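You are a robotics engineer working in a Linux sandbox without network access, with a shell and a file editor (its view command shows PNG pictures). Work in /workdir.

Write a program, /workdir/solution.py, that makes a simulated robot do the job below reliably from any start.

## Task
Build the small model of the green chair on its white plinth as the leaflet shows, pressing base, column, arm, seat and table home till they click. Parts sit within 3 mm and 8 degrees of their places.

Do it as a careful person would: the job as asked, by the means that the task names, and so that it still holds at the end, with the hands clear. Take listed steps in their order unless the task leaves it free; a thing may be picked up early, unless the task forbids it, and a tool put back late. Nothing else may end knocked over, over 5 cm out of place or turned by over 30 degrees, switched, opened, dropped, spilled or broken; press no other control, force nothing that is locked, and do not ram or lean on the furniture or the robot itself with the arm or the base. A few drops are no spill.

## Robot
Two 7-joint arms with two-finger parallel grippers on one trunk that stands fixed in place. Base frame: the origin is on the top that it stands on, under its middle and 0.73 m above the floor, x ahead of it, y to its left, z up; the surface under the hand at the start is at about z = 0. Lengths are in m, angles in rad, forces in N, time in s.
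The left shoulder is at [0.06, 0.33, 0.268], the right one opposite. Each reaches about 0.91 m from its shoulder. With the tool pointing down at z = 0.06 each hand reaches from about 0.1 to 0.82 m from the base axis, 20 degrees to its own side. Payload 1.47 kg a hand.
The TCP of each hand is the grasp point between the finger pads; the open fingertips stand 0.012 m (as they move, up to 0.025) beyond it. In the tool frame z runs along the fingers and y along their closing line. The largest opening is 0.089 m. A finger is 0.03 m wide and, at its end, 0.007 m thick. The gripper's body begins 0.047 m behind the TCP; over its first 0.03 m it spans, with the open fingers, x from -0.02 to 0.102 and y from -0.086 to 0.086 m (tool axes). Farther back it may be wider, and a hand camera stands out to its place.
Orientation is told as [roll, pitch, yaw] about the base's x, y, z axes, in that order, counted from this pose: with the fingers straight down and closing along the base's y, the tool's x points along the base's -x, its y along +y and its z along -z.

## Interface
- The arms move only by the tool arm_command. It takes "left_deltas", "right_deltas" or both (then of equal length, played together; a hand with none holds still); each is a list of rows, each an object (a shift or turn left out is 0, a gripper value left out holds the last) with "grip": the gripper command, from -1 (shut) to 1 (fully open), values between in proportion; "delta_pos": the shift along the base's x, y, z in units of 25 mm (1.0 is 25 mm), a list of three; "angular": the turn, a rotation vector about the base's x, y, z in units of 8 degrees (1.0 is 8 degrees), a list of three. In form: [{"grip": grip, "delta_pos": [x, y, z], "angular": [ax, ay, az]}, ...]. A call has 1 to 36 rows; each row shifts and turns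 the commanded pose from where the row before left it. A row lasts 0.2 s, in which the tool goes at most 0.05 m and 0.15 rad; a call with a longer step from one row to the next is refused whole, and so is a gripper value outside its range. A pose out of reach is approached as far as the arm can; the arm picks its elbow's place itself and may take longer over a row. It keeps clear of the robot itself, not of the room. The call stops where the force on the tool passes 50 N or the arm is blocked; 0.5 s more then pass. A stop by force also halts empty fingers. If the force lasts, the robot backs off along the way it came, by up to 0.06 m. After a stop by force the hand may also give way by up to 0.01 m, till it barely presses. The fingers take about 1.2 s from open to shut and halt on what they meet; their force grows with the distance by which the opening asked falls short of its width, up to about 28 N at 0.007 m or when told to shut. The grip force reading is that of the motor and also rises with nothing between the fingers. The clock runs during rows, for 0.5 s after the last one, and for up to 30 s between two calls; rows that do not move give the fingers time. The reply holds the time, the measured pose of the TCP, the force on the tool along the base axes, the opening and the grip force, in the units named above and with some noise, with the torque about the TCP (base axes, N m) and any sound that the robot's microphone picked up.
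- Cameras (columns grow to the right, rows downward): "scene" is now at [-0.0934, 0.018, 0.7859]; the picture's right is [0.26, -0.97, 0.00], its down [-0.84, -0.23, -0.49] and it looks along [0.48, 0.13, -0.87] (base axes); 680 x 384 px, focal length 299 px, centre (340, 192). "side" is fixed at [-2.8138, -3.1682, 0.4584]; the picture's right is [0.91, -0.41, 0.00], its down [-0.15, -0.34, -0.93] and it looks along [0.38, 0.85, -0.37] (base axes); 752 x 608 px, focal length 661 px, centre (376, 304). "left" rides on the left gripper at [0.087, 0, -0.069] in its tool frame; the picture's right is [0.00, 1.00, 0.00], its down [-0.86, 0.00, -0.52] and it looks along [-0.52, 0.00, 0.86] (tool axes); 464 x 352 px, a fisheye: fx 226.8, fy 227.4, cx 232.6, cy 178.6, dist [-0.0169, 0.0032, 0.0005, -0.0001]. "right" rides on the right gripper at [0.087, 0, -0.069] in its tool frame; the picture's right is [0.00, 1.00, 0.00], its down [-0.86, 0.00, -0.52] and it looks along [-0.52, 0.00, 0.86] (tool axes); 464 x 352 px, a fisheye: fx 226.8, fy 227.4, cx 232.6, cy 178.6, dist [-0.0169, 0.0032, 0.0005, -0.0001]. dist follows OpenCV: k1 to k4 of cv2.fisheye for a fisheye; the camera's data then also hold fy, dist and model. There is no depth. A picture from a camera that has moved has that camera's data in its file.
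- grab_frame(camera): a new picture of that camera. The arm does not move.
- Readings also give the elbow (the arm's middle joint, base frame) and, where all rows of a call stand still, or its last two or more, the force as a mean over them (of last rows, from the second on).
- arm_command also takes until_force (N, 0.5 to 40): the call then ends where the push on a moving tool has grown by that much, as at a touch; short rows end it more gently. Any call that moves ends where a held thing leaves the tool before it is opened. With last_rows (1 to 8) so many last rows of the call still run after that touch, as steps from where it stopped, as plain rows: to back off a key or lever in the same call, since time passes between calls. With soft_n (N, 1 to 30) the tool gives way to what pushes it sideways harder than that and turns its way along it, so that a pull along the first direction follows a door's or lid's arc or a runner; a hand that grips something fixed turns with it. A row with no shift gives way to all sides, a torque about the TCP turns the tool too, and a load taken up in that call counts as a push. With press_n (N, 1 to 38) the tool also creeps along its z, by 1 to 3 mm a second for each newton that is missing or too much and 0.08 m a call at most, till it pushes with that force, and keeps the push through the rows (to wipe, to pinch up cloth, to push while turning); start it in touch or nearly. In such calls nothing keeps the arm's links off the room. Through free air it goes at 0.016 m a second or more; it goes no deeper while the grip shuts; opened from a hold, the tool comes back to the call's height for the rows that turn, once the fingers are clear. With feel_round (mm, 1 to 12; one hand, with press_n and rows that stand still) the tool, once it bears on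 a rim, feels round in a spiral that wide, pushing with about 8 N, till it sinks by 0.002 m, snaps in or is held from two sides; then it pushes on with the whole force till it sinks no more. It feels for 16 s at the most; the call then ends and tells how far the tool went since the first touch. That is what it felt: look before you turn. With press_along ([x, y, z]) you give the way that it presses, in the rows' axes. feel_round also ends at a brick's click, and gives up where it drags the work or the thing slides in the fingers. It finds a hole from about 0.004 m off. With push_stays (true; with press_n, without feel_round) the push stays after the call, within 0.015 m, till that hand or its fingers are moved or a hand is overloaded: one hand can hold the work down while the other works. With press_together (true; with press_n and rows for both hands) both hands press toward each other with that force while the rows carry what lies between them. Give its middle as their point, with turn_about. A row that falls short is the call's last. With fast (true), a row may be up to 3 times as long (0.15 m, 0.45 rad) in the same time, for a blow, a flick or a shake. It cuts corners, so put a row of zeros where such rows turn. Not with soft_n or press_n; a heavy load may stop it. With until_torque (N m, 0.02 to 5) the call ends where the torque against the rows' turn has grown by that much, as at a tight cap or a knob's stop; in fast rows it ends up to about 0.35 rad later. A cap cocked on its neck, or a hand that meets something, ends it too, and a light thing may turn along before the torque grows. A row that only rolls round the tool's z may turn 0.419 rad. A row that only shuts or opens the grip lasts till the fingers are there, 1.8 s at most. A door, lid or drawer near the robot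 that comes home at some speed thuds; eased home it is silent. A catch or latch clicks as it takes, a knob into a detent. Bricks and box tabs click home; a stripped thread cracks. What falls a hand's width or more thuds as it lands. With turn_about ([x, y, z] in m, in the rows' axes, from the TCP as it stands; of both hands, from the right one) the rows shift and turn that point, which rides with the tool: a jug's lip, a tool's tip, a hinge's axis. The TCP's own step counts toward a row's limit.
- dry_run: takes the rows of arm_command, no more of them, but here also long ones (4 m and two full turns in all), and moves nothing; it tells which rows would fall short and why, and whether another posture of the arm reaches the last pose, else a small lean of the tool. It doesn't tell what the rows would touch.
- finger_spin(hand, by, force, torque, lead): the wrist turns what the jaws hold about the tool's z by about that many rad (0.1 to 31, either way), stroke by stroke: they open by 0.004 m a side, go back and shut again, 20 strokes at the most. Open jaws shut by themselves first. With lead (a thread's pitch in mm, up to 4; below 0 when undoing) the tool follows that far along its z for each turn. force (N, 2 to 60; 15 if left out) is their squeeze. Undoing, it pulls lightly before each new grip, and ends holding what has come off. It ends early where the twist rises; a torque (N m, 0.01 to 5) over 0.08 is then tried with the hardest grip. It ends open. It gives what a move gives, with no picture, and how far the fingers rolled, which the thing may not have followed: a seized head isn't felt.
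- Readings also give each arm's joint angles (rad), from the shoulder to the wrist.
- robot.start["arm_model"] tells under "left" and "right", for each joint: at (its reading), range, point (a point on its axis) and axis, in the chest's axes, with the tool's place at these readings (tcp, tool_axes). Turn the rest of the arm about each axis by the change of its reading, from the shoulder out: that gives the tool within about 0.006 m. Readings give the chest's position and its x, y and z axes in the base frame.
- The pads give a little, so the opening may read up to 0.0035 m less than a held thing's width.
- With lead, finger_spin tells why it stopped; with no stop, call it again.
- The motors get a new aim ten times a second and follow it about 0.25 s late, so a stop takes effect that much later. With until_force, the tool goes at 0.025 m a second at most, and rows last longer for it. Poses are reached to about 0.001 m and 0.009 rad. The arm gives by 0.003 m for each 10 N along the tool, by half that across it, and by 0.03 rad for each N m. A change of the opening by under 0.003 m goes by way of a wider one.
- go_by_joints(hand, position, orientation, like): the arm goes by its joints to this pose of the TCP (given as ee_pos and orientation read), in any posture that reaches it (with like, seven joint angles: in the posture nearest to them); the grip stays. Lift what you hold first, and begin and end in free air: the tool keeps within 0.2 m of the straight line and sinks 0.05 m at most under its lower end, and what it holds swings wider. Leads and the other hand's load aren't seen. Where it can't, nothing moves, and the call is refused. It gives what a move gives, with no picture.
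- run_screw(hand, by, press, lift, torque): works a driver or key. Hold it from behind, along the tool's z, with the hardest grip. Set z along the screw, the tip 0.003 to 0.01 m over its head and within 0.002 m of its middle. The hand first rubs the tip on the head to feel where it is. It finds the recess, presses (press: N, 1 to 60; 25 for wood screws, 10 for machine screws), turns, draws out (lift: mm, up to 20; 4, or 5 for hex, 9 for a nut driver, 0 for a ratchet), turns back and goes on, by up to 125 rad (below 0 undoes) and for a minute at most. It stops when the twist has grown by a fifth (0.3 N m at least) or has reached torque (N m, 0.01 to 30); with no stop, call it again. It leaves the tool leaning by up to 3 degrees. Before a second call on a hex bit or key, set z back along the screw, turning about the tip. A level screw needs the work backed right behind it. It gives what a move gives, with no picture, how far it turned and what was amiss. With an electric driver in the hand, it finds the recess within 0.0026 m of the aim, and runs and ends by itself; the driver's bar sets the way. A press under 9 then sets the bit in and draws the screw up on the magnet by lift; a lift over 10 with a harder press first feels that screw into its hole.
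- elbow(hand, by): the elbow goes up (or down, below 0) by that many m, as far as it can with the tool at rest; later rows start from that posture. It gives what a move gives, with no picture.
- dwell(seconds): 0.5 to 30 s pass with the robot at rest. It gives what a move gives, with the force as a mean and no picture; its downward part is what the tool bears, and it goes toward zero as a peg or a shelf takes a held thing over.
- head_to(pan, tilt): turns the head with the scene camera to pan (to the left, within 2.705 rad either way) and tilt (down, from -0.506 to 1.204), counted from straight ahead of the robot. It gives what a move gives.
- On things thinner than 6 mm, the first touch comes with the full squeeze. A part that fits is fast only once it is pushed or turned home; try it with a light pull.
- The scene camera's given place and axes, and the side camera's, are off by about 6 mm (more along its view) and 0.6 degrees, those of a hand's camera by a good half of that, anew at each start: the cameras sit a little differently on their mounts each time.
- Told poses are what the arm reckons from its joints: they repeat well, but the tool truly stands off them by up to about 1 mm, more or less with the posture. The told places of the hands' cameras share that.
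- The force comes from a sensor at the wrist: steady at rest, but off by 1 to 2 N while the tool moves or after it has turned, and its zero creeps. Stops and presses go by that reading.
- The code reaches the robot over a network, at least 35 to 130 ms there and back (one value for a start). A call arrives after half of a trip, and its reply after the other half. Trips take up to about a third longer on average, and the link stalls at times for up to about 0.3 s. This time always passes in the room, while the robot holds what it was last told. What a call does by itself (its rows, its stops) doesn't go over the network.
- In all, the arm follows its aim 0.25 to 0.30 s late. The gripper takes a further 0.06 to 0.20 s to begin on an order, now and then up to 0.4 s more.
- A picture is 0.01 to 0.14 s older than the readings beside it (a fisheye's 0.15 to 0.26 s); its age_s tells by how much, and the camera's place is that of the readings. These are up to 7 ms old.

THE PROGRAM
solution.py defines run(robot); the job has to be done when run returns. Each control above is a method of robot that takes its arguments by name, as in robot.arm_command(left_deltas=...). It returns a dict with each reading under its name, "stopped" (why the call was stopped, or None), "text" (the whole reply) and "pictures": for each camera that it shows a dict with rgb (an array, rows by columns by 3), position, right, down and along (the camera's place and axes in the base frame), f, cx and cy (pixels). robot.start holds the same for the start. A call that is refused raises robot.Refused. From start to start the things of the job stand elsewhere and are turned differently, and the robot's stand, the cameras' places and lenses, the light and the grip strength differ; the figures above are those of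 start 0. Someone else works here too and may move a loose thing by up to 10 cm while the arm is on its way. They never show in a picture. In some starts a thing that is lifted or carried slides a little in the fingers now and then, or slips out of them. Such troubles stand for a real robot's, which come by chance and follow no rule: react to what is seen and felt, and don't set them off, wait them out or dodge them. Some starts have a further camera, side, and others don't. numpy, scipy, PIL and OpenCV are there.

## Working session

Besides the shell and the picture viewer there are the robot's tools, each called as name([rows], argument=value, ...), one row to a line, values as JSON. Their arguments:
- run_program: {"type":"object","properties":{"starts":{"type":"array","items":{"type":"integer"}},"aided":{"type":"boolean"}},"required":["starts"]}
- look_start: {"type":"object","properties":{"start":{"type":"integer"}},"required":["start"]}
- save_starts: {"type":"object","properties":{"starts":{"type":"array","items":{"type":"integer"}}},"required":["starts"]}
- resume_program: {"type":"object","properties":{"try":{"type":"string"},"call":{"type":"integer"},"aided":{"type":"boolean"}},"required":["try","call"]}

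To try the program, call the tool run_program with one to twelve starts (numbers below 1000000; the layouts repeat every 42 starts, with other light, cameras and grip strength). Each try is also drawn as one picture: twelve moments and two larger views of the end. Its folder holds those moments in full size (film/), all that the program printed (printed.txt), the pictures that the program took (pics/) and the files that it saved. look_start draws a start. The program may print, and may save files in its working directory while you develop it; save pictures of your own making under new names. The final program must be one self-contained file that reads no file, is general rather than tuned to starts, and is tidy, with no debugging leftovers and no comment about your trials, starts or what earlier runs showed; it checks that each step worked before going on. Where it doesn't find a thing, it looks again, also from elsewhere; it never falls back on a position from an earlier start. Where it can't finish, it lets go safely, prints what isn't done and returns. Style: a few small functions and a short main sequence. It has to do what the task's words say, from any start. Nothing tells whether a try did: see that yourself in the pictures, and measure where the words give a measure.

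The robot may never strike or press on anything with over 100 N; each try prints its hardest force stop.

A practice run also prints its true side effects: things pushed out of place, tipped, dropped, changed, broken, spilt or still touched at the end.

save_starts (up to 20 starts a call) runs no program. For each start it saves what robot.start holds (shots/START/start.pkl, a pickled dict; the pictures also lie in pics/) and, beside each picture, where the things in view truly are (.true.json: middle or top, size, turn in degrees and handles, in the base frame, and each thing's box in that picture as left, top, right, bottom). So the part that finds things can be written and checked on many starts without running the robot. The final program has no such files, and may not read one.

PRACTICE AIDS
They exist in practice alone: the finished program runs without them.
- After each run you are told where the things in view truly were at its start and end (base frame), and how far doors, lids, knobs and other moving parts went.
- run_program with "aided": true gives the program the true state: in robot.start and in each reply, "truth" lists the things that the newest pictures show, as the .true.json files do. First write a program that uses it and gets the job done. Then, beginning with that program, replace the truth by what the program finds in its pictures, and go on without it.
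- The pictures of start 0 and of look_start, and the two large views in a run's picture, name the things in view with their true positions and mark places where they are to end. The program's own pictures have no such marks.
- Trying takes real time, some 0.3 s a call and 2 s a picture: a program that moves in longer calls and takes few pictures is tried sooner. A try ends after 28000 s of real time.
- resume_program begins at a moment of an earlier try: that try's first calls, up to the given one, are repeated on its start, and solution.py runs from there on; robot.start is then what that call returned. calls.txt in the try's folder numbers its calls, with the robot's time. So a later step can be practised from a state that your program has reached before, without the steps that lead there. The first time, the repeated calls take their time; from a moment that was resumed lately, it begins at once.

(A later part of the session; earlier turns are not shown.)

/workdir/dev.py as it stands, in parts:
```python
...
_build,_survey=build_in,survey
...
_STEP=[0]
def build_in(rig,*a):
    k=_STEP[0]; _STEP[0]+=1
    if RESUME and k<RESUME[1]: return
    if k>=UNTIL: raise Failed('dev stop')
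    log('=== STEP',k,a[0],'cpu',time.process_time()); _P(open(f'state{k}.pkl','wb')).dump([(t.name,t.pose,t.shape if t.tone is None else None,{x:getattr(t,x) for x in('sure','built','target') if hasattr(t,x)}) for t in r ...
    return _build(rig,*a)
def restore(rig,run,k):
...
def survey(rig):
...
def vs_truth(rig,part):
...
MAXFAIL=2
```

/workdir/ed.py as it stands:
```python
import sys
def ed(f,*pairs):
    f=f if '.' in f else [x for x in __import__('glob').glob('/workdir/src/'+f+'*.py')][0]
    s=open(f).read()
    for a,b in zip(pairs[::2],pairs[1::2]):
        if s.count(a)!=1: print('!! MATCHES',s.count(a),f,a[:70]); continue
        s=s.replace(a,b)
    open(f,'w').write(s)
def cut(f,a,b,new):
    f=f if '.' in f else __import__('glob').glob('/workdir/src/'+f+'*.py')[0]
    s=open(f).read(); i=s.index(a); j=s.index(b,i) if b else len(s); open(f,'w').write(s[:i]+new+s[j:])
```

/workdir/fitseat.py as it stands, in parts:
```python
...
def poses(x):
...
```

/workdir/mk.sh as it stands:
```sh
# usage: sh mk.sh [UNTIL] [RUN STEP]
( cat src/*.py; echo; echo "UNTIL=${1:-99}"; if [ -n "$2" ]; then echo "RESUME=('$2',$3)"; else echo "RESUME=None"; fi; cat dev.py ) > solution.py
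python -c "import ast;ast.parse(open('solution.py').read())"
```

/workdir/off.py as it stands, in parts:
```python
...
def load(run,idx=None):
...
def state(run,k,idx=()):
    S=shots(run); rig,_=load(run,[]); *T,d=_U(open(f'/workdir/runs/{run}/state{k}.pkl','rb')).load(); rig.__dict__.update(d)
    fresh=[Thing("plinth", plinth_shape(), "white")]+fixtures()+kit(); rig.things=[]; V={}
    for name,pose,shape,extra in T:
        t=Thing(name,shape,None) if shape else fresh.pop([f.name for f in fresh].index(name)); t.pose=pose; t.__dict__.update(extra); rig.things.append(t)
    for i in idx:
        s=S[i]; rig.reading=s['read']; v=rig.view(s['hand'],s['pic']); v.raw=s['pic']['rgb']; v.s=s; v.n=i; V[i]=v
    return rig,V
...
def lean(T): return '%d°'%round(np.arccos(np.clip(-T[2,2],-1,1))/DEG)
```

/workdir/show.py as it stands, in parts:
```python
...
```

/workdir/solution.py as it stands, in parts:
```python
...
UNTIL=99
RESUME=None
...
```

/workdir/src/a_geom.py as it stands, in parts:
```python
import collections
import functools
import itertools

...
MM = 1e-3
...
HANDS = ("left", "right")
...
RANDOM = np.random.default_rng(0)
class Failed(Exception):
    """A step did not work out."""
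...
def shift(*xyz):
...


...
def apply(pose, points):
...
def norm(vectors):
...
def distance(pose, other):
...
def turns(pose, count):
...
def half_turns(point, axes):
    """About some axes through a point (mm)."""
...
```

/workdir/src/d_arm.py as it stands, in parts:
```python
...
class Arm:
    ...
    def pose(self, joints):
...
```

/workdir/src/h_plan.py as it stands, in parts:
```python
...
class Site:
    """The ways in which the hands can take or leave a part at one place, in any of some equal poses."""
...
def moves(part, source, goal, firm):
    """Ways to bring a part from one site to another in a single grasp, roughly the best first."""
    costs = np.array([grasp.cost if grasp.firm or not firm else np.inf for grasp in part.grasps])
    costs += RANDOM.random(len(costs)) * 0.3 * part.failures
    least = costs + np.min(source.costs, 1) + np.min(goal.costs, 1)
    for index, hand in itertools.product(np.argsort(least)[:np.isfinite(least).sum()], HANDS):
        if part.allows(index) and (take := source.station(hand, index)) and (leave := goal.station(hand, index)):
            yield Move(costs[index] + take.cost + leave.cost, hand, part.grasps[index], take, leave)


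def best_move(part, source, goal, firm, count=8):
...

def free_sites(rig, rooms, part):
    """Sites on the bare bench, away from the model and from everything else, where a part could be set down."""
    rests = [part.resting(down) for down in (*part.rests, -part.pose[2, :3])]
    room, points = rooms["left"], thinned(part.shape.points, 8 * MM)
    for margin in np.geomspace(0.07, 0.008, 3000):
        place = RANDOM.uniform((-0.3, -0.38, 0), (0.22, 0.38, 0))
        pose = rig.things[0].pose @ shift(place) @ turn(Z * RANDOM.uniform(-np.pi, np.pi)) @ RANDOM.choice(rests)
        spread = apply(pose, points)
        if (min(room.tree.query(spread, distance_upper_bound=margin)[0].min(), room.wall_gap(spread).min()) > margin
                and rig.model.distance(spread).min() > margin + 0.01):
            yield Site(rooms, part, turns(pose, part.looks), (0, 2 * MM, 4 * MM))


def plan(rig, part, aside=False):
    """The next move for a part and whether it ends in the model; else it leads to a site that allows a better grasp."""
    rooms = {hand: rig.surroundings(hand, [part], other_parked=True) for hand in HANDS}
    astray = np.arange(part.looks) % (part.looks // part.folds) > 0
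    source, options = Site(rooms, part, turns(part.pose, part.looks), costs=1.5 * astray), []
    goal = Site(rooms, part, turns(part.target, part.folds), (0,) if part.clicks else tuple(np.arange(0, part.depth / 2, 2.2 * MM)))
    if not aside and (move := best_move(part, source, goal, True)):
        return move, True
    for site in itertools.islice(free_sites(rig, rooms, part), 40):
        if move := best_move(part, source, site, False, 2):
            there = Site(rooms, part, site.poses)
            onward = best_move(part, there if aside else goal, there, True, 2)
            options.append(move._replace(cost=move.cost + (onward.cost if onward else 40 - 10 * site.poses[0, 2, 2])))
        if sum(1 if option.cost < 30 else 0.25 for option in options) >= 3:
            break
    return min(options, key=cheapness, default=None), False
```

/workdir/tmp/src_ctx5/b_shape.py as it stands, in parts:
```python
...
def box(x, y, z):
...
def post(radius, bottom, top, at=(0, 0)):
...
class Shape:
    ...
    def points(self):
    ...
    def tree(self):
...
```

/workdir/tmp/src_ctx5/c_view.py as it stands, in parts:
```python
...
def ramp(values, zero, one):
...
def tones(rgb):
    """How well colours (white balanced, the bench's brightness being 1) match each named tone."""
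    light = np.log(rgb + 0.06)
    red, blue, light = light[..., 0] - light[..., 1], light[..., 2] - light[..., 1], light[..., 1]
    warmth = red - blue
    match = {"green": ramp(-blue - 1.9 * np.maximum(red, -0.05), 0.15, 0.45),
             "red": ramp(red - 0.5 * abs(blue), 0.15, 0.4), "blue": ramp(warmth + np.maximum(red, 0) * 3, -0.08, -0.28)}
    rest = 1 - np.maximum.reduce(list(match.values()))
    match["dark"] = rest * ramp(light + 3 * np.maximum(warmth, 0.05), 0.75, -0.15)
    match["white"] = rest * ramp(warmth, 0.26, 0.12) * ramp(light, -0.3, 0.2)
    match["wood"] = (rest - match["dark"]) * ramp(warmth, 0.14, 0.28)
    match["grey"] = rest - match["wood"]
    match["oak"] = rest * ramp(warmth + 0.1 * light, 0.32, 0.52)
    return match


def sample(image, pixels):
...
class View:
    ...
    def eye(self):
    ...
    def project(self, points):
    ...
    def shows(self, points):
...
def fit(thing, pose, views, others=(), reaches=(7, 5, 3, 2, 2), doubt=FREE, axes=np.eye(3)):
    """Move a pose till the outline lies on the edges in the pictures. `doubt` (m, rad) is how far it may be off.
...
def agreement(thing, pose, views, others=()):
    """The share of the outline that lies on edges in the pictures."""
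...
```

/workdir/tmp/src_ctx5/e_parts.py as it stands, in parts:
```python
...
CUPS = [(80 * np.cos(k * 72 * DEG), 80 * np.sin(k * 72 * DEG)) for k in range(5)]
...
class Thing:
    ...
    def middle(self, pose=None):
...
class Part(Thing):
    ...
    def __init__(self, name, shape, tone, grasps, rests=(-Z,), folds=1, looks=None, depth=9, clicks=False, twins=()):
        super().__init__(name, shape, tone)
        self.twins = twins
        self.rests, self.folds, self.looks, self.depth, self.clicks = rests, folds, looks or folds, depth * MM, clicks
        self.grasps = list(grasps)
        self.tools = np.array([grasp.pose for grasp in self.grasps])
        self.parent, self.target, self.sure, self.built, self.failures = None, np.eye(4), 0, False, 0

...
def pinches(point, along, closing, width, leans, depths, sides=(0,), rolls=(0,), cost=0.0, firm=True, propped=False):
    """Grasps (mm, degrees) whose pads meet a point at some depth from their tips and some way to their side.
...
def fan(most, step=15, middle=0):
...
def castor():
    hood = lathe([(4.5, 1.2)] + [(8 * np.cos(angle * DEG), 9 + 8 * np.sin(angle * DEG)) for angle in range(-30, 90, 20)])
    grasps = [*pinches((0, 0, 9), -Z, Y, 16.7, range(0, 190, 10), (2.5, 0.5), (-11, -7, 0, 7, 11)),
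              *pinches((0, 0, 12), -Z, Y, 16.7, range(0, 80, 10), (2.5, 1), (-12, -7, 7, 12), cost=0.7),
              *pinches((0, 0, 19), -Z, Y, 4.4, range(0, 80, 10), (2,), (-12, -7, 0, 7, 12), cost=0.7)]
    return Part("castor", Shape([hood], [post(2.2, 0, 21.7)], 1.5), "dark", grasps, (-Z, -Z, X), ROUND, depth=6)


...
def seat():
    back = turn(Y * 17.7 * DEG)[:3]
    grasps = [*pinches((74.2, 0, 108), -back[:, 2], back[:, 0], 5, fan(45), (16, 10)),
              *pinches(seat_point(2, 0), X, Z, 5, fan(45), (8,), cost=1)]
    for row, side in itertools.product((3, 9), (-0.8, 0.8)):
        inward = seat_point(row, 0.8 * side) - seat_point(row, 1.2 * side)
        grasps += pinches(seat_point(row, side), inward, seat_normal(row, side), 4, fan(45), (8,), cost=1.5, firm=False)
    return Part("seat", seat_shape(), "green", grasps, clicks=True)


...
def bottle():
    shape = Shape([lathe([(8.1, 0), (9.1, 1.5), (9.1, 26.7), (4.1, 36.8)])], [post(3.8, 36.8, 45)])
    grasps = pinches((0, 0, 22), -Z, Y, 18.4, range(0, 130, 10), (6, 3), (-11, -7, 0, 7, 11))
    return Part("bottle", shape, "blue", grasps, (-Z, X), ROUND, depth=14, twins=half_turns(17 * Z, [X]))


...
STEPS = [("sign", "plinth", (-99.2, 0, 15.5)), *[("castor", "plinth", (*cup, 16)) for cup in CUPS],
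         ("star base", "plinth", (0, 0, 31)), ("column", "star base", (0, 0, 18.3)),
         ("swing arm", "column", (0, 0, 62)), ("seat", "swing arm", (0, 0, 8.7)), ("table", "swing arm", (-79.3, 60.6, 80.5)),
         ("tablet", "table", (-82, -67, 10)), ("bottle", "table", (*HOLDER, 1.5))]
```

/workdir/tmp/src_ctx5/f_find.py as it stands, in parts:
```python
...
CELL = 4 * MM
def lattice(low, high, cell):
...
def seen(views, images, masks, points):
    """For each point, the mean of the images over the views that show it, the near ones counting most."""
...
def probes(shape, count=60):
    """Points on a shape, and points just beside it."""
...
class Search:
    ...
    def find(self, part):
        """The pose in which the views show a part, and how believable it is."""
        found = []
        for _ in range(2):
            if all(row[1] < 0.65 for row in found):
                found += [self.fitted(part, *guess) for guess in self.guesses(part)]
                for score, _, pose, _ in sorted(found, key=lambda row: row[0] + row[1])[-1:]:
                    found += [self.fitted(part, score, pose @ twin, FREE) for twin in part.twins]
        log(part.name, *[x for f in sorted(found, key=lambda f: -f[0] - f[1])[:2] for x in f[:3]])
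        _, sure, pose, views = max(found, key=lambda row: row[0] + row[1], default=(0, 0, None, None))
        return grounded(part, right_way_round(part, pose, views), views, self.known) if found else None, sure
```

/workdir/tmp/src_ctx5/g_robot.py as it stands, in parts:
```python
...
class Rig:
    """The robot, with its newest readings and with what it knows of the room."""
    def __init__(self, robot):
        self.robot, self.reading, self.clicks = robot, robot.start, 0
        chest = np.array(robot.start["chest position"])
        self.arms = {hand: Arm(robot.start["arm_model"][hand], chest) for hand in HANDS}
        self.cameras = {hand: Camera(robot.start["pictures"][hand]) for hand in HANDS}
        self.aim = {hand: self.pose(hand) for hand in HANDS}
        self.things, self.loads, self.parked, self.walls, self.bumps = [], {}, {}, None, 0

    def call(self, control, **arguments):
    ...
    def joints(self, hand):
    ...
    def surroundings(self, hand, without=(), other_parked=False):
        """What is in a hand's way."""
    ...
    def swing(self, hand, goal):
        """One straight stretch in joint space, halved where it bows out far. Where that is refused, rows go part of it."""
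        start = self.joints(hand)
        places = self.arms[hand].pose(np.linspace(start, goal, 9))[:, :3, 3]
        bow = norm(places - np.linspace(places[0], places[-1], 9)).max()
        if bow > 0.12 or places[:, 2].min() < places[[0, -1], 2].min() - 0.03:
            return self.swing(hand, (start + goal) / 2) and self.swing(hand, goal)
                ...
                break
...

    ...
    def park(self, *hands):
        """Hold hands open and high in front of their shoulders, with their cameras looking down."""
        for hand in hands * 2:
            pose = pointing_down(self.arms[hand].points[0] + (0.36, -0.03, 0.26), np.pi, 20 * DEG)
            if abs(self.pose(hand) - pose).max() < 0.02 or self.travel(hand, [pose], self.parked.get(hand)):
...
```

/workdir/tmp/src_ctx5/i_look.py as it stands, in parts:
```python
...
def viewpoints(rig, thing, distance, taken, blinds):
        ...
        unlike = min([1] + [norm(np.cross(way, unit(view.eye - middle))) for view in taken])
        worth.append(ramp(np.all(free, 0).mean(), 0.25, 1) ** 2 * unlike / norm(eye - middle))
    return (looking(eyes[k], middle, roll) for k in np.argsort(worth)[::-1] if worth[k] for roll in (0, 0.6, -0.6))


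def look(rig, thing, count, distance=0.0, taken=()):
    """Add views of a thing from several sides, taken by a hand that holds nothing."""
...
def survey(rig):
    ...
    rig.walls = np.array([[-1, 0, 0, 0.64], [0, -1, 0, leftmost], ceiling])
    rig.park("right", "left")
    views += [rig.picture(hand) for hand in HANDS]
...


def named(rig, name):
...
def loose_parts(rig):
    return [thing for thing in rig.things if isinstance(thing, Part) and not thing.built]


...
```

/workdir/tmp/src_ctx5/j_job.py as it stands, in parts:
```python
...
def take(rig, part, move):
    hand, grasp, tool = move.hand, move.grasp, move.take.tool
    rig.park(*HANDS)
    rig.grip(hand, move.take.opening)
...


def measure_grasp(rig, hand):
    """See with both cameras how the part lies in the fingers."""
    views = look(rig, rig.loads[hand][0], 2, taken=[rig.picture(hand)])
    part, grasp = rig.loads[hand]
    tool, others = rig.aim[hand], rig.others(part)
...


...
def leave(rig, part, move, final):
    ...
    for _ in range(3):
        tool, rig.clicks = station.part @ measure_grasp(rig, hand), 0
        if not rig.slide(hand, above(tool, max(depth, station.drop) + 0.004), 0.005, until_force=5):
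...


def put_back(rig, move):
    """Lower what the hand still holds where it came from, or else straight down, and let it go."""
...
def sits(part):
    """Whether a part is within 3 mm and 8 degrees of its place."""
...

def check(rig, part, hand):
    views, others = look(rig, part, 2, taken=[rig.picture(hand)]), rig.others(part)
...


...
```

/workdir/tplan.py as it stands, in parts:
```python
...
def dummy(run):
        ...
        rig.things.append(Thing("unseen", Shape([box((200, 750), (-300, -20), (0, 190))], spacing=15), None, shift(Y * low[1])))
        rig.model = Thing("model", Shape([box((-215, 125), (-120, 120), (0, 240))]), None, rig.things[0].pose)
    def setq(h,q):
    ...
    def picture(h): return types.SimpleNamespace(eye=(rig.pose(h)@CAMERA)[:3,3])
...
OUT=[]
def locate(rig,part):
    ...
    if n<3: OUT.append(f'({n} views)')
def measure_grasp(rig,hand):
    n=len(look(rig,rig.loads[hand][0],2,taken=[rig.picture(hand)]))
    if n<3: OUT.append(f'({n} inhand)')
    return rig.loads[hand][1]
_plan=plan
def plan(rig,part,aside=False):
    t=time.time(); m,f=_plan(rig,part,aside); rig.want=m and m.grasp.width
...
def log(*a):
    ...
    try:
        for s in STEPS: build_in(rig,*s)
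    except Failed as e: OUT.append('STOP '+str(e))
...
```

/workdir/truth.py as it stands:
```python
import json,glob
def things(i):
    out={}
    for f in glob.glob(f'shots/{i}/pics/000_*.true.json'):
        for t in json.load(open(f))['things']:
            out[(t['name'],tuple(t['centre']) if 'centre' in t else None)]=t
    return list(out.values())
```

View /workdir/tmp/a.png

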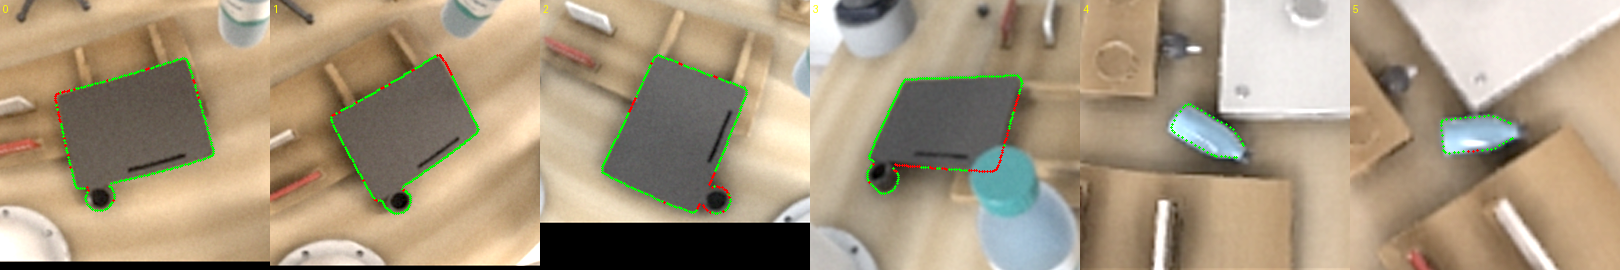

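```bash
cd /workdir; python - <<'E'
from ed import *
# park: last moved hand first
ed('g','''        for hand in hands * 2:
''','''        for hand in sorted(hands, key=lambda hand: hand != self.moved) * 2:
''','''        self.things, self.loads, self.parked, self.walls, self.bumps = [], {}, {}, None, 0
''','''        self.things, self.loads, self.parked, self.walls, self.moved, self.bumps = [], {}, {}, None, "right", 0
''','''        start = self.joints(hand)
        places =''','''        start, self.moved = self.joints(hand), hand
        places =''')
ed('i','rig.park("right", "left")','rig.park(*HANDS)','box((-215, 125), (-120, 120), (0, 240))','box((-300, 125), (-125, 140), (0, 240))')
ed('e','''    grasps = pinches((0, 0, 22), -Z, Y, 18.4, range(0, 130, 10), (6, 3), (-11, -7, 0, 7, 11))
''','''    grasps = [*pinches((0, 0, 22), -Z, Y, 18.4, range(0, 130, 10), (6, 3), (-11, -7, 0, 7, 11)),
              *pinches((0, 0, 6), -Z, Y, 18.4, fan(30, 15, 90), (5,), (-11, 0, 11), cost=1, firm=False),
              *pinches((0, 0, 22.5), X, Z, 45, fan(30), (5,), cost=1, firm=False)]
''')
ed('j','''def measure_grasp(rig, hand):
    """See with both cameras how the part lies in the fingers."""
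    views = look(rig, rig.loads[hand][0], 2, taken=[rig.picture(hand)])
''','''def measure_grasp(rig, hand, further):
    """See how the part lies in the fingers, with the hand's own camera and in some further views from the other."""
    views = look(rig, rig.loads[hand][0], further, taken=[rig.picture(hand)])
''','measure_grasp(rig, hand), 0','measure_grasp(rig, hand, 2 * final), 0')
cut('j','def check(rig',None,'''def check(rig, part, views):
    others = rig.others(part)
    part.pose = fit(part, part.pose, views, others, doubt=(0.004, 0.02))
    part.sure = agreement(part, part.pose, views, others)
    log("check", part.sure, vs_truth(rig, part))
    return sits(part) and part.sure > 0.3


# ---------------------------------------------------------------- the job

def carry(rig, part, aside=False):
    """Find a part and bring it into the model, or a step nearer to that, or out of the way; tells whether it is in."""
    rig.park(*HANDS)
    locate(rig, part)
    if not aside and not part.clicks and sits(part):
        return True
    move, final = plan(rig, part, aside)
    if move is None:
        return make_room(rig, part)
    log("move", part.name, final, move.cost, move.hand, "take", move.take.cost, lean(move.take.tool), "leave", move.leave.cost, lean(move.leave.tool), move.leave.drop, move.grasp.pose, move.leave.part)
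    try:
        take(rig, part, move)
        leave(rig, part, move, final)
    finally:
        put_back(rig, move)
    part.pose = move.leave.part
    return final and (check(rig, part, look(rig, part, 2, taken=[rig.picture(move.hand)])) or part.clicks)


def make_room(rig, part):
    """For a part that no hand can grasp, set aside the neighbour that is in the way."""
    near = [other for other in rig.others(part) if other in loose_parts(rig) and gap_from_above(part.points(), other) < 0.1]
    for other in sorted(near, key=lambda other: gap_from_above(part.points(), other)):
        if graspable(rig, part, part.pose, other) and graspable(rig, other, other.pose):
            return carry(rig, other, aside=True)
    raise Failed(f"no hand can grasp the {part.name}")


def gap_from_above(points, other):
    return cKDTree(points[:, :2]).query(other.points()[:, :2])[0].min()


def clear_site(rig, part):
    """Set aside the parts that lie on the plinth, and those that the table is going to hide from the hands."""
    top = apply(rig.things[0].pose, lattice((-0.102, -0.1, 0), (0.094, 0.1, 0), CELL).reshape(-1, 3))
    for other in loose_parts(rig):
        if other.pose is not None and other.name != part.name:
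            hidden = part.name == "table" and gap_from_above(apply(part.target, part.shape.points), other) < 0.09
            if gap_from_above(top, other) < CELL or hidden and rig.model.distance(other.points()).min() < 0:
                carry(rig, other, aside=True)


def build_in(rig, step):
    name, parent, place = step
    target = rig.things[0].pose.copy()
    target[:3, 3] = apply(named(rig, parent).pose, np.multiply([place], MM))
    for attempt in range(10):
        part = max((part for part in loose_parts(rig) if part.name == name),
                   key=lambda part: part.sure - 0.2 * part.failures + (part.pose is not None and distance(part.pose, target) < 0.03))
        part.target, part.parent = target, named(rig, parent)
        try:
            clear_site(rig, part)
            if carry(rig, part):
                rig.built[step] = part
                return
        except Failed as reason:
            log("FAILED", reason)
            part.failures += 1
            if part.failures > MAXFAIL or rig.bumps > 3:
                raise
    raise Failed(f"the {name} does not sit in its place")


def build(rig, steps):
    for step in steps:
        if step not in rig.built:
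            build_in(rig, step)


def review(rig, base, names):
    """Look whether the parts that merely stand on something have stayed in their places."""
    rig.park(*HANDS)
    views = look(rig, named(rig, base), 4)
    rig.built = {step: part for step, part in rig.built.items() if part.name not in names or check(rig, part, views)}


def run(robot):
    rig = Rig(robot)
    try:
        survey(rig)
        build(rig, STEPS[:6])
        review(rig, "plinth", ["sign", "castor"])
        build(rig, STEPS)
        review(rig, "table", ["sign", "tablet", "bottle"])
        build(rig, STEPS)
    except Failed as reason:
        print(f"Stopped, as {reason}. Not built in:", ", ".join(step[0] for step in STEPS if step not in rig.built))
    with contextlib.suppress(Failed):
        rig.park(*HANDS)
''')
ed('a','import collections\n','import collections\nimport contextlib\n')
ed('g','self.things, self.loads, self.parked, self.walls, self.moved, self.bumps = [], {}, {}, None, "right", 0','self.things, self.built, self.loads, self.parked = [], {}, {}, {}\n        self.walls, self.model, self.moved, self.bumps = None, None, "right", 0')
ed('i','and not thing.built]','and thing not in rig.built.values()]')
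ed('e','self.parent, self.target, self.sure, self.built, self.failures = None, np.eye(4), 0, False, 0','self.parent, self.target, self.sure, self.failures = None, np.eye(4), 0, 0')
ed('h','''def free_sites(''','''def graspable(rig, part, pose, *without):
    """Whether a hand could take a part in some pose, if certain things were not there."""
    rooms = {hand: rig.surroundings(hand, [part, *without], other_parked=True) for hand in HANDS}
    site = Site(rooms, part, turns(pose, part.looks))
    return best_move(part, site, site, False, 1) is not None


def free_sites(''')
ed('dev.py','''    k=_STEP[0]; _STEP[0]+=1
    if RESUME and k<RESUME[1]: return
    if k>=UNTIL: raise Failed('dev stop')
''','''    k=STEPS.index(a[0])
''','''    return _build(rig,*a)''','''    if k>=UNTIL: raise Failed('dev stop')
    return _build(rig,*a)''',"a[0],'cpu'","a[0][0],'cpu'","for x in('sure','built','target') if hasattr(t,x)}) for t in rig.things]","for x in('sure','target') if hasattr(t,x)}|{'step':[STEPS.index(s) for s,p in rig.built.items() if p is t]}) for t in rig.things]",
"t.__dict__.update(extra); rig.things.append(t)","t.__dict__.update(extra); rig.things.append(t); rig.built.update({STEPS[k]:t for k in t.step})")
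ed('off.py',"t.__dict__.update(extra); rig.things.append(t)","t.__dict__.update(extra); rig.things.append(t); rig.built.update({STEPS[k]:t for k in extra.get('step',[])})")
ed('tplan.py','for s in STEPS: build_in(rig,*s)','build(rig,STEPS)','box((-215, 125), (-120, 120), (0, 240))','box((-300, 125), (-125, 140), (0, 240))','''def measure_grasp(rig,hand):
    n=len(look(rig,rig.loads[hand][0],2,taken=[rig.picture(hand)]))
    if n<3: OUT.append(f'({n} inhand)')''','''def measure_grasp(rig,hand,k):
    n=len(look(rig,rig.loads[hand][0],k,taken=[rig.picture(hand)]))
    if n<2 and k: OUT.append(f'({rig.loads[hand][0].name[:4]} own)')''')
E
export OMP_NUM_THREADS=1; S=$(ls runs | grep -E '^02[45]_'); A=$(echo "$S" | awk 'NR%2'); B=$(echo "$S" | awk 'NR%2==0'); (timeout 570 python tplan.py $A > tmp/pa.txt 2>&1 &) ; timeout 570 python tplan.py $B > tmp/pb.txt 2>&1; sleep 3; cat tmp/pa.txt tmp/pb.txt | cut -c1-700
```

```text
024_start10 73s 225 swings: swing arm* 3.3r 46°/29° t0 6s | castor~ 6.2l 15°/4° t89 13s | castor 3.1r 50°/40° t0 2s | [no route right] | (cast own) | (cast own) | (cast own) | bottle* 0.9r 1°/0° t0 5s
024_start5 43s 224 swings: table* 2.7r 15°/12° t4 1s | (cast own) | (cast own) | (cast own) | [no route left] | swing arm~ 1.7r 15°/15° t0 0s
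025_start13 53s 226 swings: seat* 1.7r 40°/34° t15 1s | castor~ 6.4l 30°/30° t89 9s | castor 3.7l 50°/40° t0 2s | (cast own) | (cast own) | castor 2.7r 0°/0° t0 2s | (cast own) | bottle* 0.7r 20°/20° t0 2s
025_start21 60s 216 swings: seat* 1.9l 47°/34° t15 1s | castor~ 4.0l 15°/4° t89 13s | castor 3.2r 51°/40° t0 3s | [no route right] | (cast own) | [no route left] | [no route left] | [no route right] | (cast own)
025_start25 68s 227 swings: seat* 1.4r 24°/34° t15 1s | bottle* 4.8l 22°/19° t89 0s | (cast own) | (cast own) | (cast own) | swing arm~ 1.6l 3°/1° t0 10s | bottle 5.6l 19°/90° t0 4s | [no route left] | [FAILED there is no way to carry the bottle] | bottle 5.6l 19°/90° t0 4s | [no route left] | [FAILED there is no way to carry the bottle] | bottle 5.8l 19°/90° t0 5s | [no route left] | [FAILED there is no way to carry the bottle] | STOP there is no way to carry the bottle
025_start36 78s 227 swings: castor 3.2r 50°/40° t0 2s | [no route right] | (cast own) | [no route left] | [no route left] | [no route left] | [no route left] | [no route left] | [no route right] | (cast own) | [no route left] | swing arm~ 7.7r 20°/25° t87 4s | bottle* 3.0l 14°/15° t89 0s | bottle 3.9l 11°/80° t0 10s
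025_start48 54s 175 swings: seat* 4.2r 50°/44° t15 2s | [no route right] | (cast own) | (cast own) | [no route right] | (cast own) | [no route left] | swing arm 3.9l 1°/0° t0 1s | table~ NONE 3s | [FAILED no hand can grasp the table] | table~ NONE 1s | [FAILED no hand can grasp the table] | table~ NONE 1s | [FAILED no hand can grasp the table] | STOP no hand can grasp the table
024_start24 62s 211 swings: seat* 1.5r 31°/34° t15 1s | [no route left] | [no route left] | (cast own) | [no route left] | [no route left] | (cast own) | [no route left] | (cast own) | (cast own) | [no route right] | (cast own) | swing arm~ 4.5l 44°/45° t0 8s
024_start9 81s 173 swings: (cast own) | (cast own) | bottle* 0.5r 5°/0° t0 1s | table~ NONE 2s | [FAILED no hand can grasp the table] | [no route right] | [no route right] | table~ NONE 1s | [FAILED no hand can grasp the table] | [no route right] | [no route right] | [no route right] | [no route right] | [no route right] | table~ NONE 2s | [FAILED no hand can grasp the table] | STOP no hand can grasp the table
025_start15 15s 21 swings: seat* 1.7l 46°/34° t15 1s | castor* NONE 3s | [FAILED no hand can grasp the castor] | castor* NONE 3s | [FAILED no hand can grasp the castor] | castor* NONE 3s | [FAILED no hand can grasp the castor] | STOP no hand can grasp the castor
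025_start23 105s 235 swings: seat* 2.1l 34°/34° t15 0s | castor~ NONE 0s | column* 3.0r 20°/20° t0 47s | (cast own) | (cast own) | [no route left] | [no route left] | [no route left] | (cast own) | [no route left] | [no route left] | swing arm~ 5.2l 31°/59° t0 4s
025_start30 76s 257 swings: seat* 1.3l 23°/34° t15 1s | castor~ 4.3r 15°/11° t89 7s | castor 3.2r 51°/40° t0 2s | (cast own) | swing arm~ 3.5l 13°/14° t0 0s | bottle* 0.5r 2°/0° t0 5s
025_start39 61s 232 swings: (cast own) | [no route left] | [no route left] | [no route left] | [no route left] | [no route left] | (cast own) | (cast own) | (cast own) | [no route right] | [no route right] | [no route right] | [no route left] | swing arm~ 2.6l 28°/29° t0 1s | bottle* 0.8r 10°/10° t0 1s | table 2.9r 31°/45° t0 0s
025_start75 62s 233 swings: castor~ 5.4r 18°/15° t89 9s | castor 3.3l 53°/40° t0 4s | (cast own) | (cast own) | [no route left] | bottle* 0.8r 3°/0° t0 1s
```

```bash
cd /workdir; sed -i 's/for s in STEPS: build_in(rig,\*s)/build(rig,STEPS)/' tmp/nr.py; export OMP_NUM_THREADS=1; python tmp/nr.py tmp/c1.pkl 025_start25 > tmp/pa.txt & python tmp/nr.py tmp/c2.pkl 024_start9 > tmp/pb.txt; wait; cat tmp/pa.txt tmp/pb.txt | sed 's/, / /g' | head -30
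```

```text
NOROUTE 1.6s <[419.9 300.1 527.8] [177.3 0.0 31.3]> [1.0 1.0 1.0] -> <[267.1 86.1 175.6] [-18.7 142.7 6.1]> [1.0 1.0 1.0] 
       [0.02 -0.499 0.051 1.741 0.001 1.55 0.07] [1.196 -0.499 0.041 2.76 -0.762 0.98 -1.178]
NOROUTE 2.5s <[419.9 -359.9 527.8] [177.3 0.0 31.3]> [1.0 1.0 1.0] -> <[358.7 168.1 204.0] [17.5 131.2 -7.8]> [1.0 1.0 1.0] 
       [-0.044 -0.498 -0.037 1.741 0.01 1.551 -0.079] [1.453 0.401 -0.17 1.761 -0.863 1.157 -1.143]
NOROUTE 3.1s <[580.6 -171.2 75.0] [160.8 52.9 5.2]> [1.0 1.0 1.0] -> <[206.0 204.2 269.5] [-11.8 89.4 11.8]> [1.0 0.704 1.0] 
       [0.776 0.918 -0.029 1.168 0.075 0.863 1.353] [1.811 -0.535 0.354 2.966 -0.816 1.942 -0.611]
NOROUTE 2.9s <[577.4 -173.6 75.0] [-54.9 166.9 -16.4]> [1.0 1.0 1.0] -> <[206.0 204.2 271.3] [-119.3 -15.7 -119.3]> [1.0 0.699 1.0] 
       [0.8 0.915 -0.059 1.175 0.104 0.861 -1.798] [1.884 -0.528 0.278 2.96 -0.829 1.974 2.548]
NOROUTE 3.4s <[577.4 -173.6 75.0] [-54.9 166.9 -16.4]> [1.0 1.0 1.0] -> <[206.0 204.2 271.3] [-119.3 -15.7 -119.3]> [1.0 0.699 1.0] 
       [0.801 0.915 -0.059 1.175 0.104 0.861 -1.798] [1.884 -0.528 0.278 2.96 -0.829 1.974 2.548]
STOP there is no way to carry the bottle
NOROUTE 3.6s <[167.9 123.9 172.8] [-123.0 119.4 12.6]> [1.0 1.0 1.0] -> <[-137.0 98.9 225.1] [-16.4 138.9 6.0]> [1.0 1.0 1.0] 
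       [-0.316 0.55 1.718 2.301 -0.699 0.835 -2.915] [0.219 -0.581 1.855 1.87 -0.125 1.297 -1.265]
NOROUTE 4.9s <[167.9 123.9 172.8] [-123.0 119.4 12.6]> [1.0 1.0 1.0] -> <[-134.0 70.2 217.2] [15.8 139.1 37.1]> [1.0 1.0 1.0] 
       [-0.316 0.55 1.718 2.301 -0.699 0.835 -2.915] [0.489 -0.171 1.839 2.157 -0.669 1.2 -0.262]
STOP no hand can grasp the table
```

```bash
cd /workdir; python - <<'E'
from ed import *
cut('h','def plan(rig',None,'''def plan(rig, part, aside=False):
    """The next move for a part and whether it ends in the model; else it leads to a site that allows a better grasp."""
    rooms = {hand: rig.surroundings(hand, [part], other_parked=True) for hand in HANDS}
    astray = np.arange(part.looks) % (part.looks // part.folds) > 0
    source, options = Site(rooms, part, turns(part.pose, part.looks), costs=1.5 * astray), []
    goal = Site(rooms, part, turns(part.target, part.folds), (0,) if part.clicks else tuple(np.arange(0, part.depth / 2, 2.2 * MM)))
    direct = None if aside else best_move(part, source, goal, True)
    for site in itertools.islice(free_sites(rig, rooms, part), 0 if direct and direct.cost < 4 else 40):
        if move := best_move(part, source, site, False, 2):
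            there = Site(rooms, part, site.poses)
            onward = best_move(part, there if aside else goal, there, True, 2)
            options.append(move._replace(cost=move.cost + (onward.cost + 3 if onward else 40) - 2 * site.poses[0, 2, 2]))
        if sum(1 if option.cost < 30 else 0.25 for option in options) >= 4:
            break
    move = min(options + [direct] * bool(direct), key=cheapness, default=None)
    return move, move is direct
''')
ed('h','''    costs += RANDOM.random(len(costs)) * 0.3 * part.failures
''','''    costs += RANDOM.random(len(costs)) * 0.5 * part.failures
''')
ed('i','''unlike / norm(eye - middle))''','''unlike * (eye[0] > 0.05) / norm(eye - middle))''')
E
cat > tmp/cr.py <<'E'
import sys; sys.path.insert(0,'/workdir')
from tplan import *
for run in sys.argv[1:]:
    rig=dummy(run); _,V=load(run,range(24)); o=[]
    for p in loose_parts(rig):
        m=p.middle(); vs=sorted(V,key=lambda v:norm(m-v.eye)/(v.shows(m)+.1))[:6]; pts=apply(p.pose,probes(p.shape)[:60])
        o.append('%s %.2f'%(p.name[:4],seen(vs,[tones(v.rgb)[p.tone] for v in vs],[v.clear for v in vs],pts).mean()))
    print(run,' '.join(o))
E
python tmp/cr.py $(ls runs | grep -E '^02[45]_'); python show.py 025_start15:castor:4 025_start15:castor:3 025_start15:seat; python - <<'E'
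from truth import things
import numpy as np
for t in things(15): print(t['name'],np.round(np.array(t.get('centre',[0]))*1e3),t.get('tilt'))
E
```

```text
024_start10 seat 0.93 tabl 0.94 star 0.94 sign 0.91 tabl 0.91 bott 0.43 swin 0.87 colu 0.32 cast 0.91 cast 0.80 cast 0.85 cast 0.74 cast 0.64
024_start24 seat 0.99 tabl 0.93 star 0.90 sign 0.85 tabl 0.86 bott 0.45 swin 0.85 colu 0.44 cast 0.67 cast 0.84 cast 0.69 cast 0.68 cast 0.63
024_start5 seat 0.97 tabl 0.98 star 0.92 sign 0.90 tabl 0.81 bott 0.40 swin 0.73 colu 0.44 cast 0.75 cast 0.74 cast 0.69 cast 0.71 cast 0.68
024_start9 seat 0.93 tabl 0.93 star 0.92 sign 0.84 tabl 0.88 bott 0.68 swin 0.64 colu 0.30 cast 0.67 cast 0.61 cast 0.64 cast 0.64 cast 0.59
025_start13 seat 0.97 tabl 0.95 star 0.94 sign 0.90 tabl 0.86 bott 0.43 swin 0.74 colu 0.32 cast 0.96 cast 0.78 cast 0.70 cast 0.75 cast 0.65
025_start15 seat 0.98 tabl 0.93 star 0.90 sign 0.88 tabl 0.83 bott 0.45 swin 0.49 colu 0.30 cast 0.70 cast 0.60 cast 0.65 cast 0.59 cast 0.75
025_start21 seat 0.94 tabl 0.94 star 0.88 sign 0.82 tabl 0.90 bott 0.44 swin 0.63 colu 0.42 cast 0.90 cast 0.68 cast 0.62 cast 0.77 cast 0.64
025_start23 seat 0.96 tabl 0.92 star 0.91 sign 0.95 tabl 0.86 bott 0.48 swin 0.80 colu 0.38 cast 0.84 cast 0.78 cast 0.78 cast 0.69 cast 0.75
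025_start25 seat 0.95 tabl 0.94 star 0.93 sign 0.92 tabl 0.88 bott 0.71 swin 0.56 colu 0.34 cast 0.69 cast 0.71 cast 0.62 cast 0.66 cast 0.64
025_start30 seat 0.96 tabl 0.93 star 0.91 sign 0.89 tabl 0.89 bott 0.49 swin 0.73 colu 0.36 cast 0.83 cast 0.71 cast 0.57 cast 0.63 cast 0.76
025_start36 seat 0.97 tabl 0.89 star 0.92 sign 0.88 tabl 0.87 bott 0.86 swin 0.90 colu 0.44 cast 0.91 cast 0.85 cast 0.72 cast 0.75 cast 0.84
025_start39 seat 0.98 tabl 0.89 star 0.91 sign 0.94 tabl 0.86 bott 0.47 swin 0.66 colu 0.27 cast 0.90 cast 0.82 cast 0.75 cast 0.68 cast 0.71
025_start48 seat 0.98 tabl 0.96 star 0.90 sign 0.87 tabl 0.86 bott 0.37 swin 0.66 colu 0.40 cast 0.68 cast 0.70 cast 0.71 cast 0.66 cast 0.64
025_start75 seat 0.95 tabl 0.86 star 0.90 sign 0.88 tabl 0.87 bott 0.43 swin 0.71 colu 0.36 cast 0.89 cast 0.88 cast 0.70 cast 0.83 cast 0.40
025_start15:castor:4 <[428.5, 173.1, 19.9] [-46.7, 80.9, 46.7]> tilt 90
025_start15:castor:3 <[190.6, 78.6, -0.0] [-0.0, -0.0, 0.0]> tilt 0
025_start15:seat <[344.4, 166.9, 24.2] [12.8, 26.4, -51.0]> tilt 28.39
model castor [228.  26.  25.] 16
model castor [239. 114.  26.] 0
model castor [177.  33.  11.] 0
model castor [ 154. -114.   11.] 0
model castor [191.  78.  11.] 0
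model tablet [276. -74.  30.] 0
model bottle [ 178. -148.   23.] 0
model sign [228. -76.  27.] 0
model star base [ 462. -175.   22.] 0
model column [324. 419.  51.] 0
model swing arm [455. 428.  55.] 2
model seat [366. 140.  75.] 28
model table [ 279. -203.   27.] 0
board marker [ 342. -339.   71.] 0
lamp post [ 434. -401.   97.] 0
model parts board [361. 349.  14.] 0
```

View /workdir/tmp/a.png

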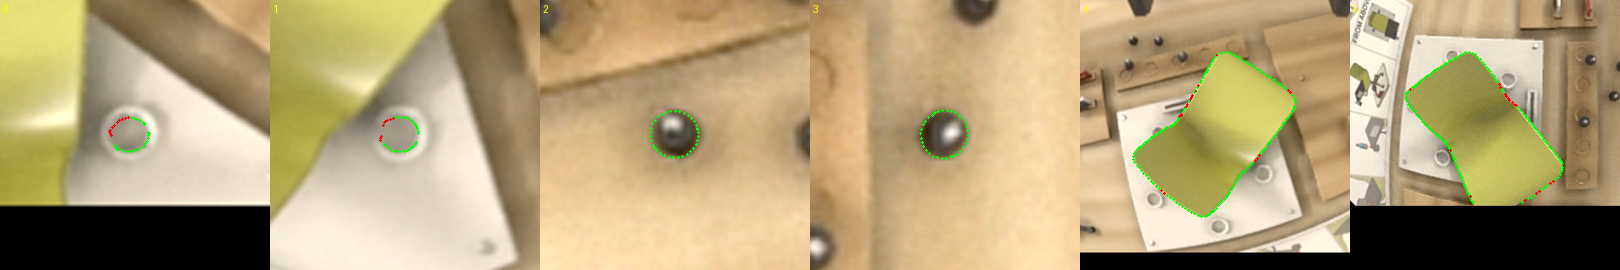

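```bash
cd /workdir; cat > tmp/cr.py <<'E'
import sys; sys.path.insert(0,'/workdir')
from tplan import *
def L(V,T,r=4):
    pts=apply(T,box((-r,r),(-r,r),(9,))*MM); m=pts.mean(0); vs=sorted(V,key=lambda v:norm(m-v.eye)/(v.shows(m)+.1))[:6]
    return np.median([np.log(sample(v.rgb,v.project(pts))[:,1]+.06) for v in vs])
for run in sys.argv[1:]:
    rig=dummy(run); _,V=load(run,range(24))
    print(run,' '.join('%.2f'%L(V,p.pose) for p in loose_parts(rig) if p.name=='castor'),'| cups',' '.join('%.2f'%L(V,rig.things[0].pose@shift(c[0]*MM,c[1]*MM,.009)) for c in CUPS))
E
python tmp/cr.py $(ls runs | grep -E '^02[45]_')
```

```text
024_start10 -0.88 -1.05 -1.22 -0.99 -0.93 | cups 0.09 0.04 0.04 0.11 0.11
024_start24 -0.76 -0.73 -0.90 -0.81 -1.02 | cups -0.19 0.14 0.07 0.13 0.15
024_start5 -1.05 -1.01 -0.84 -0.98 -0.87 | cups 0.06 0.05 0.03 -0.62 0.07
024_start9 -0.83 -0.85 -0.96 -0.81 -0.81 | cups 0.08 0.08 0.13 0.04 0.04
025_start13 -0.82 -0.85 -0.94 -1.00 -0.91 | cups 0.04 -0.01 0.01 0.03 0.08
025_start15 -0.91 -1.03 -1.16 -1.16 -0.12 | cups 0.06 -0.11 0.27 0.02 0.10
025_start21 -0.65 -0.72 -0.79 -0.82 -0.73 | cups 0.10 -0.20 0.04 0.07 0.11
025_start23 -0.93 -0.98 -0.95 -0.85 -1.00 | cups 0.31 -0.16 0.06 0.09 -0.00
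025_start25 -0.91 -0.91 -0.92 -0.85 -0.91 | cups 0.05 -0.02 0.09 -0.13 0.00
025_start30 -0.88 -0.88 -0.78 -0.88 -1.00 | cups 0.00 -0.23 0.00 0.04 0.03
025_start36 -0.87 -1.06 -0.96 -1.03 -0.93 | cups -0.00 -0.02 -0.01 0.04 0.06
025_start39 -0.85 -0.98 -0.88 -1.13 -1.17 | cups 0.06 0.01 0.05 0.09 0.07
025_start48 -0.95 -0.82 -0.82 -0.76 -0.79 | cups 0.00 -0.02 0.00 0.03 0.03
025_start75 -0.78 -0.82 -0.92 -0.72 -0.05 | cups 0.07 0.04 0.02 0.10 0.07
```

```bash
cd /workdir; python - <<'E'
from ed import *
ed('c','''    match["white"] =''','''    match["black"] = match["dark"] * ramp(light, -0.15, -0.5)
    match["white"] =''')
ed('e','[post(2.2, 0, 21.7)], 1.5), "dark"','[post(2.2, 0, 21.7)], 1.5), "black"')
E
export OMP_NUM_THREADS=1; S=$(ls runs | grep -E '^02[45]_'); A=$(echo "$S" | awk 'NR%2'); B=$(echo "$S" | awk 'NR%2==0'); python tfind.py $A > tmp/pa.txt 2>&1 &  python tfind.py $B > tmp/pb.txt 2>&1; wait; cat tmp/pa.txt tmp/pb.txt | cut -c1-300; sh mk.sh
```

```text
024_start10 38 seat 0.48 BAD [1, 2, 4] t83/10
024_start5 31 
025_start13 37 
025_start21 39 
025_start25 43 
025_start36 43 
025_start48 39 bottle 0.65 BAD [-1, 0, -5] t2/0
024_start24 36 
024_start9 34 column 0.54
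025_start15 40 bottle 0.37 BAD [14, -3, -10] t90/0 | column 0.54
025_start23 45 seat 0.49 BAD [-6, 3, 1] t54/17
025_start30 39 
025_start39 42 column 0.55 | castor 0.92 BAD [3, -1, 3] t0/129
025_start75 45 
```

```bash
cd /workdir; python - <<'E'
from ed import *
ed('e','"green", grasps, clicks=True)','"green", grasps, clicks=True, twins=half_turns((52, 0, 12), [Z - 0.77 * X]))')
ed('f','        for _ in range(2):\n            if all(row[1] < 0.65','        for enough in (0.65, 0.65, 0.55, 0.5):\n            if all(row[1] < enough')
E
export OMP_NUM_THREADS=1; python tfind.py 024_start10 025_start23 > tmp/pa.txt 2>&1 &  python tfind.py -v 025_start15 025_start48 2>&1 | grep -E "^bott|^025" > tmp/pb.txt ; wait; cat tmp/pa.txt tmp/pb.txt | cut -c1-300; python show.py 025_start15:bottle 025_start48:bottle 025_start39:castor:0
```

```text
024_start10 42 
025_start23 44 
bottle 0.2477 0.7873 <[177.5, -148.0, -1.4] [-0.1, 0.6, 125.7]> 0.2411 0.7939 <[177.3, -147.9, -1.8] [0.0, 0.3, 121.6]>
025_start15 44 column 0.54
bottle 0.2296 0.6385 <[133.3, 178.2, -4.1] [0.4, 3.3, -83.9]> 0.2309 0.6309 <[133.7, 178.2, -3.9] [2.5, -3.0, 147.6]>
025_start48 44 bottle 0.64 BAD [-1, 0, -5] t3/0
025_start15:bottle <[177.6, -148.0, 0.1] [-0.1, 0.6, 125.7]> tilt 0.4623
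025_start48:bottle <[133.3, 178.2, -4.1] [0.4, 3.3, -83.9]> tilt 3.02
025_start39:castor:0 <[199.6, 115.3, -0.0] [0.0, -0.0, 0.0]> tilt 0
```

View /workdir/tmp/a.png

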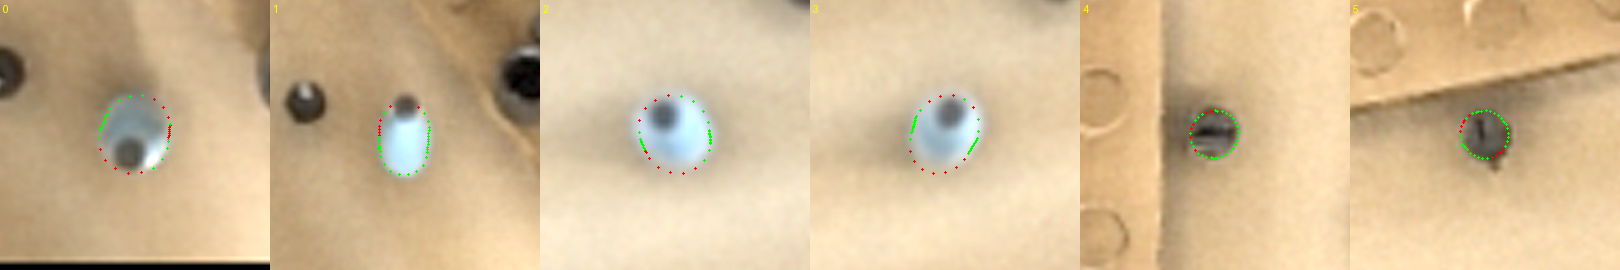

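```bash
cd /workdir; sh mk.sh
```

```text
(no output)
```

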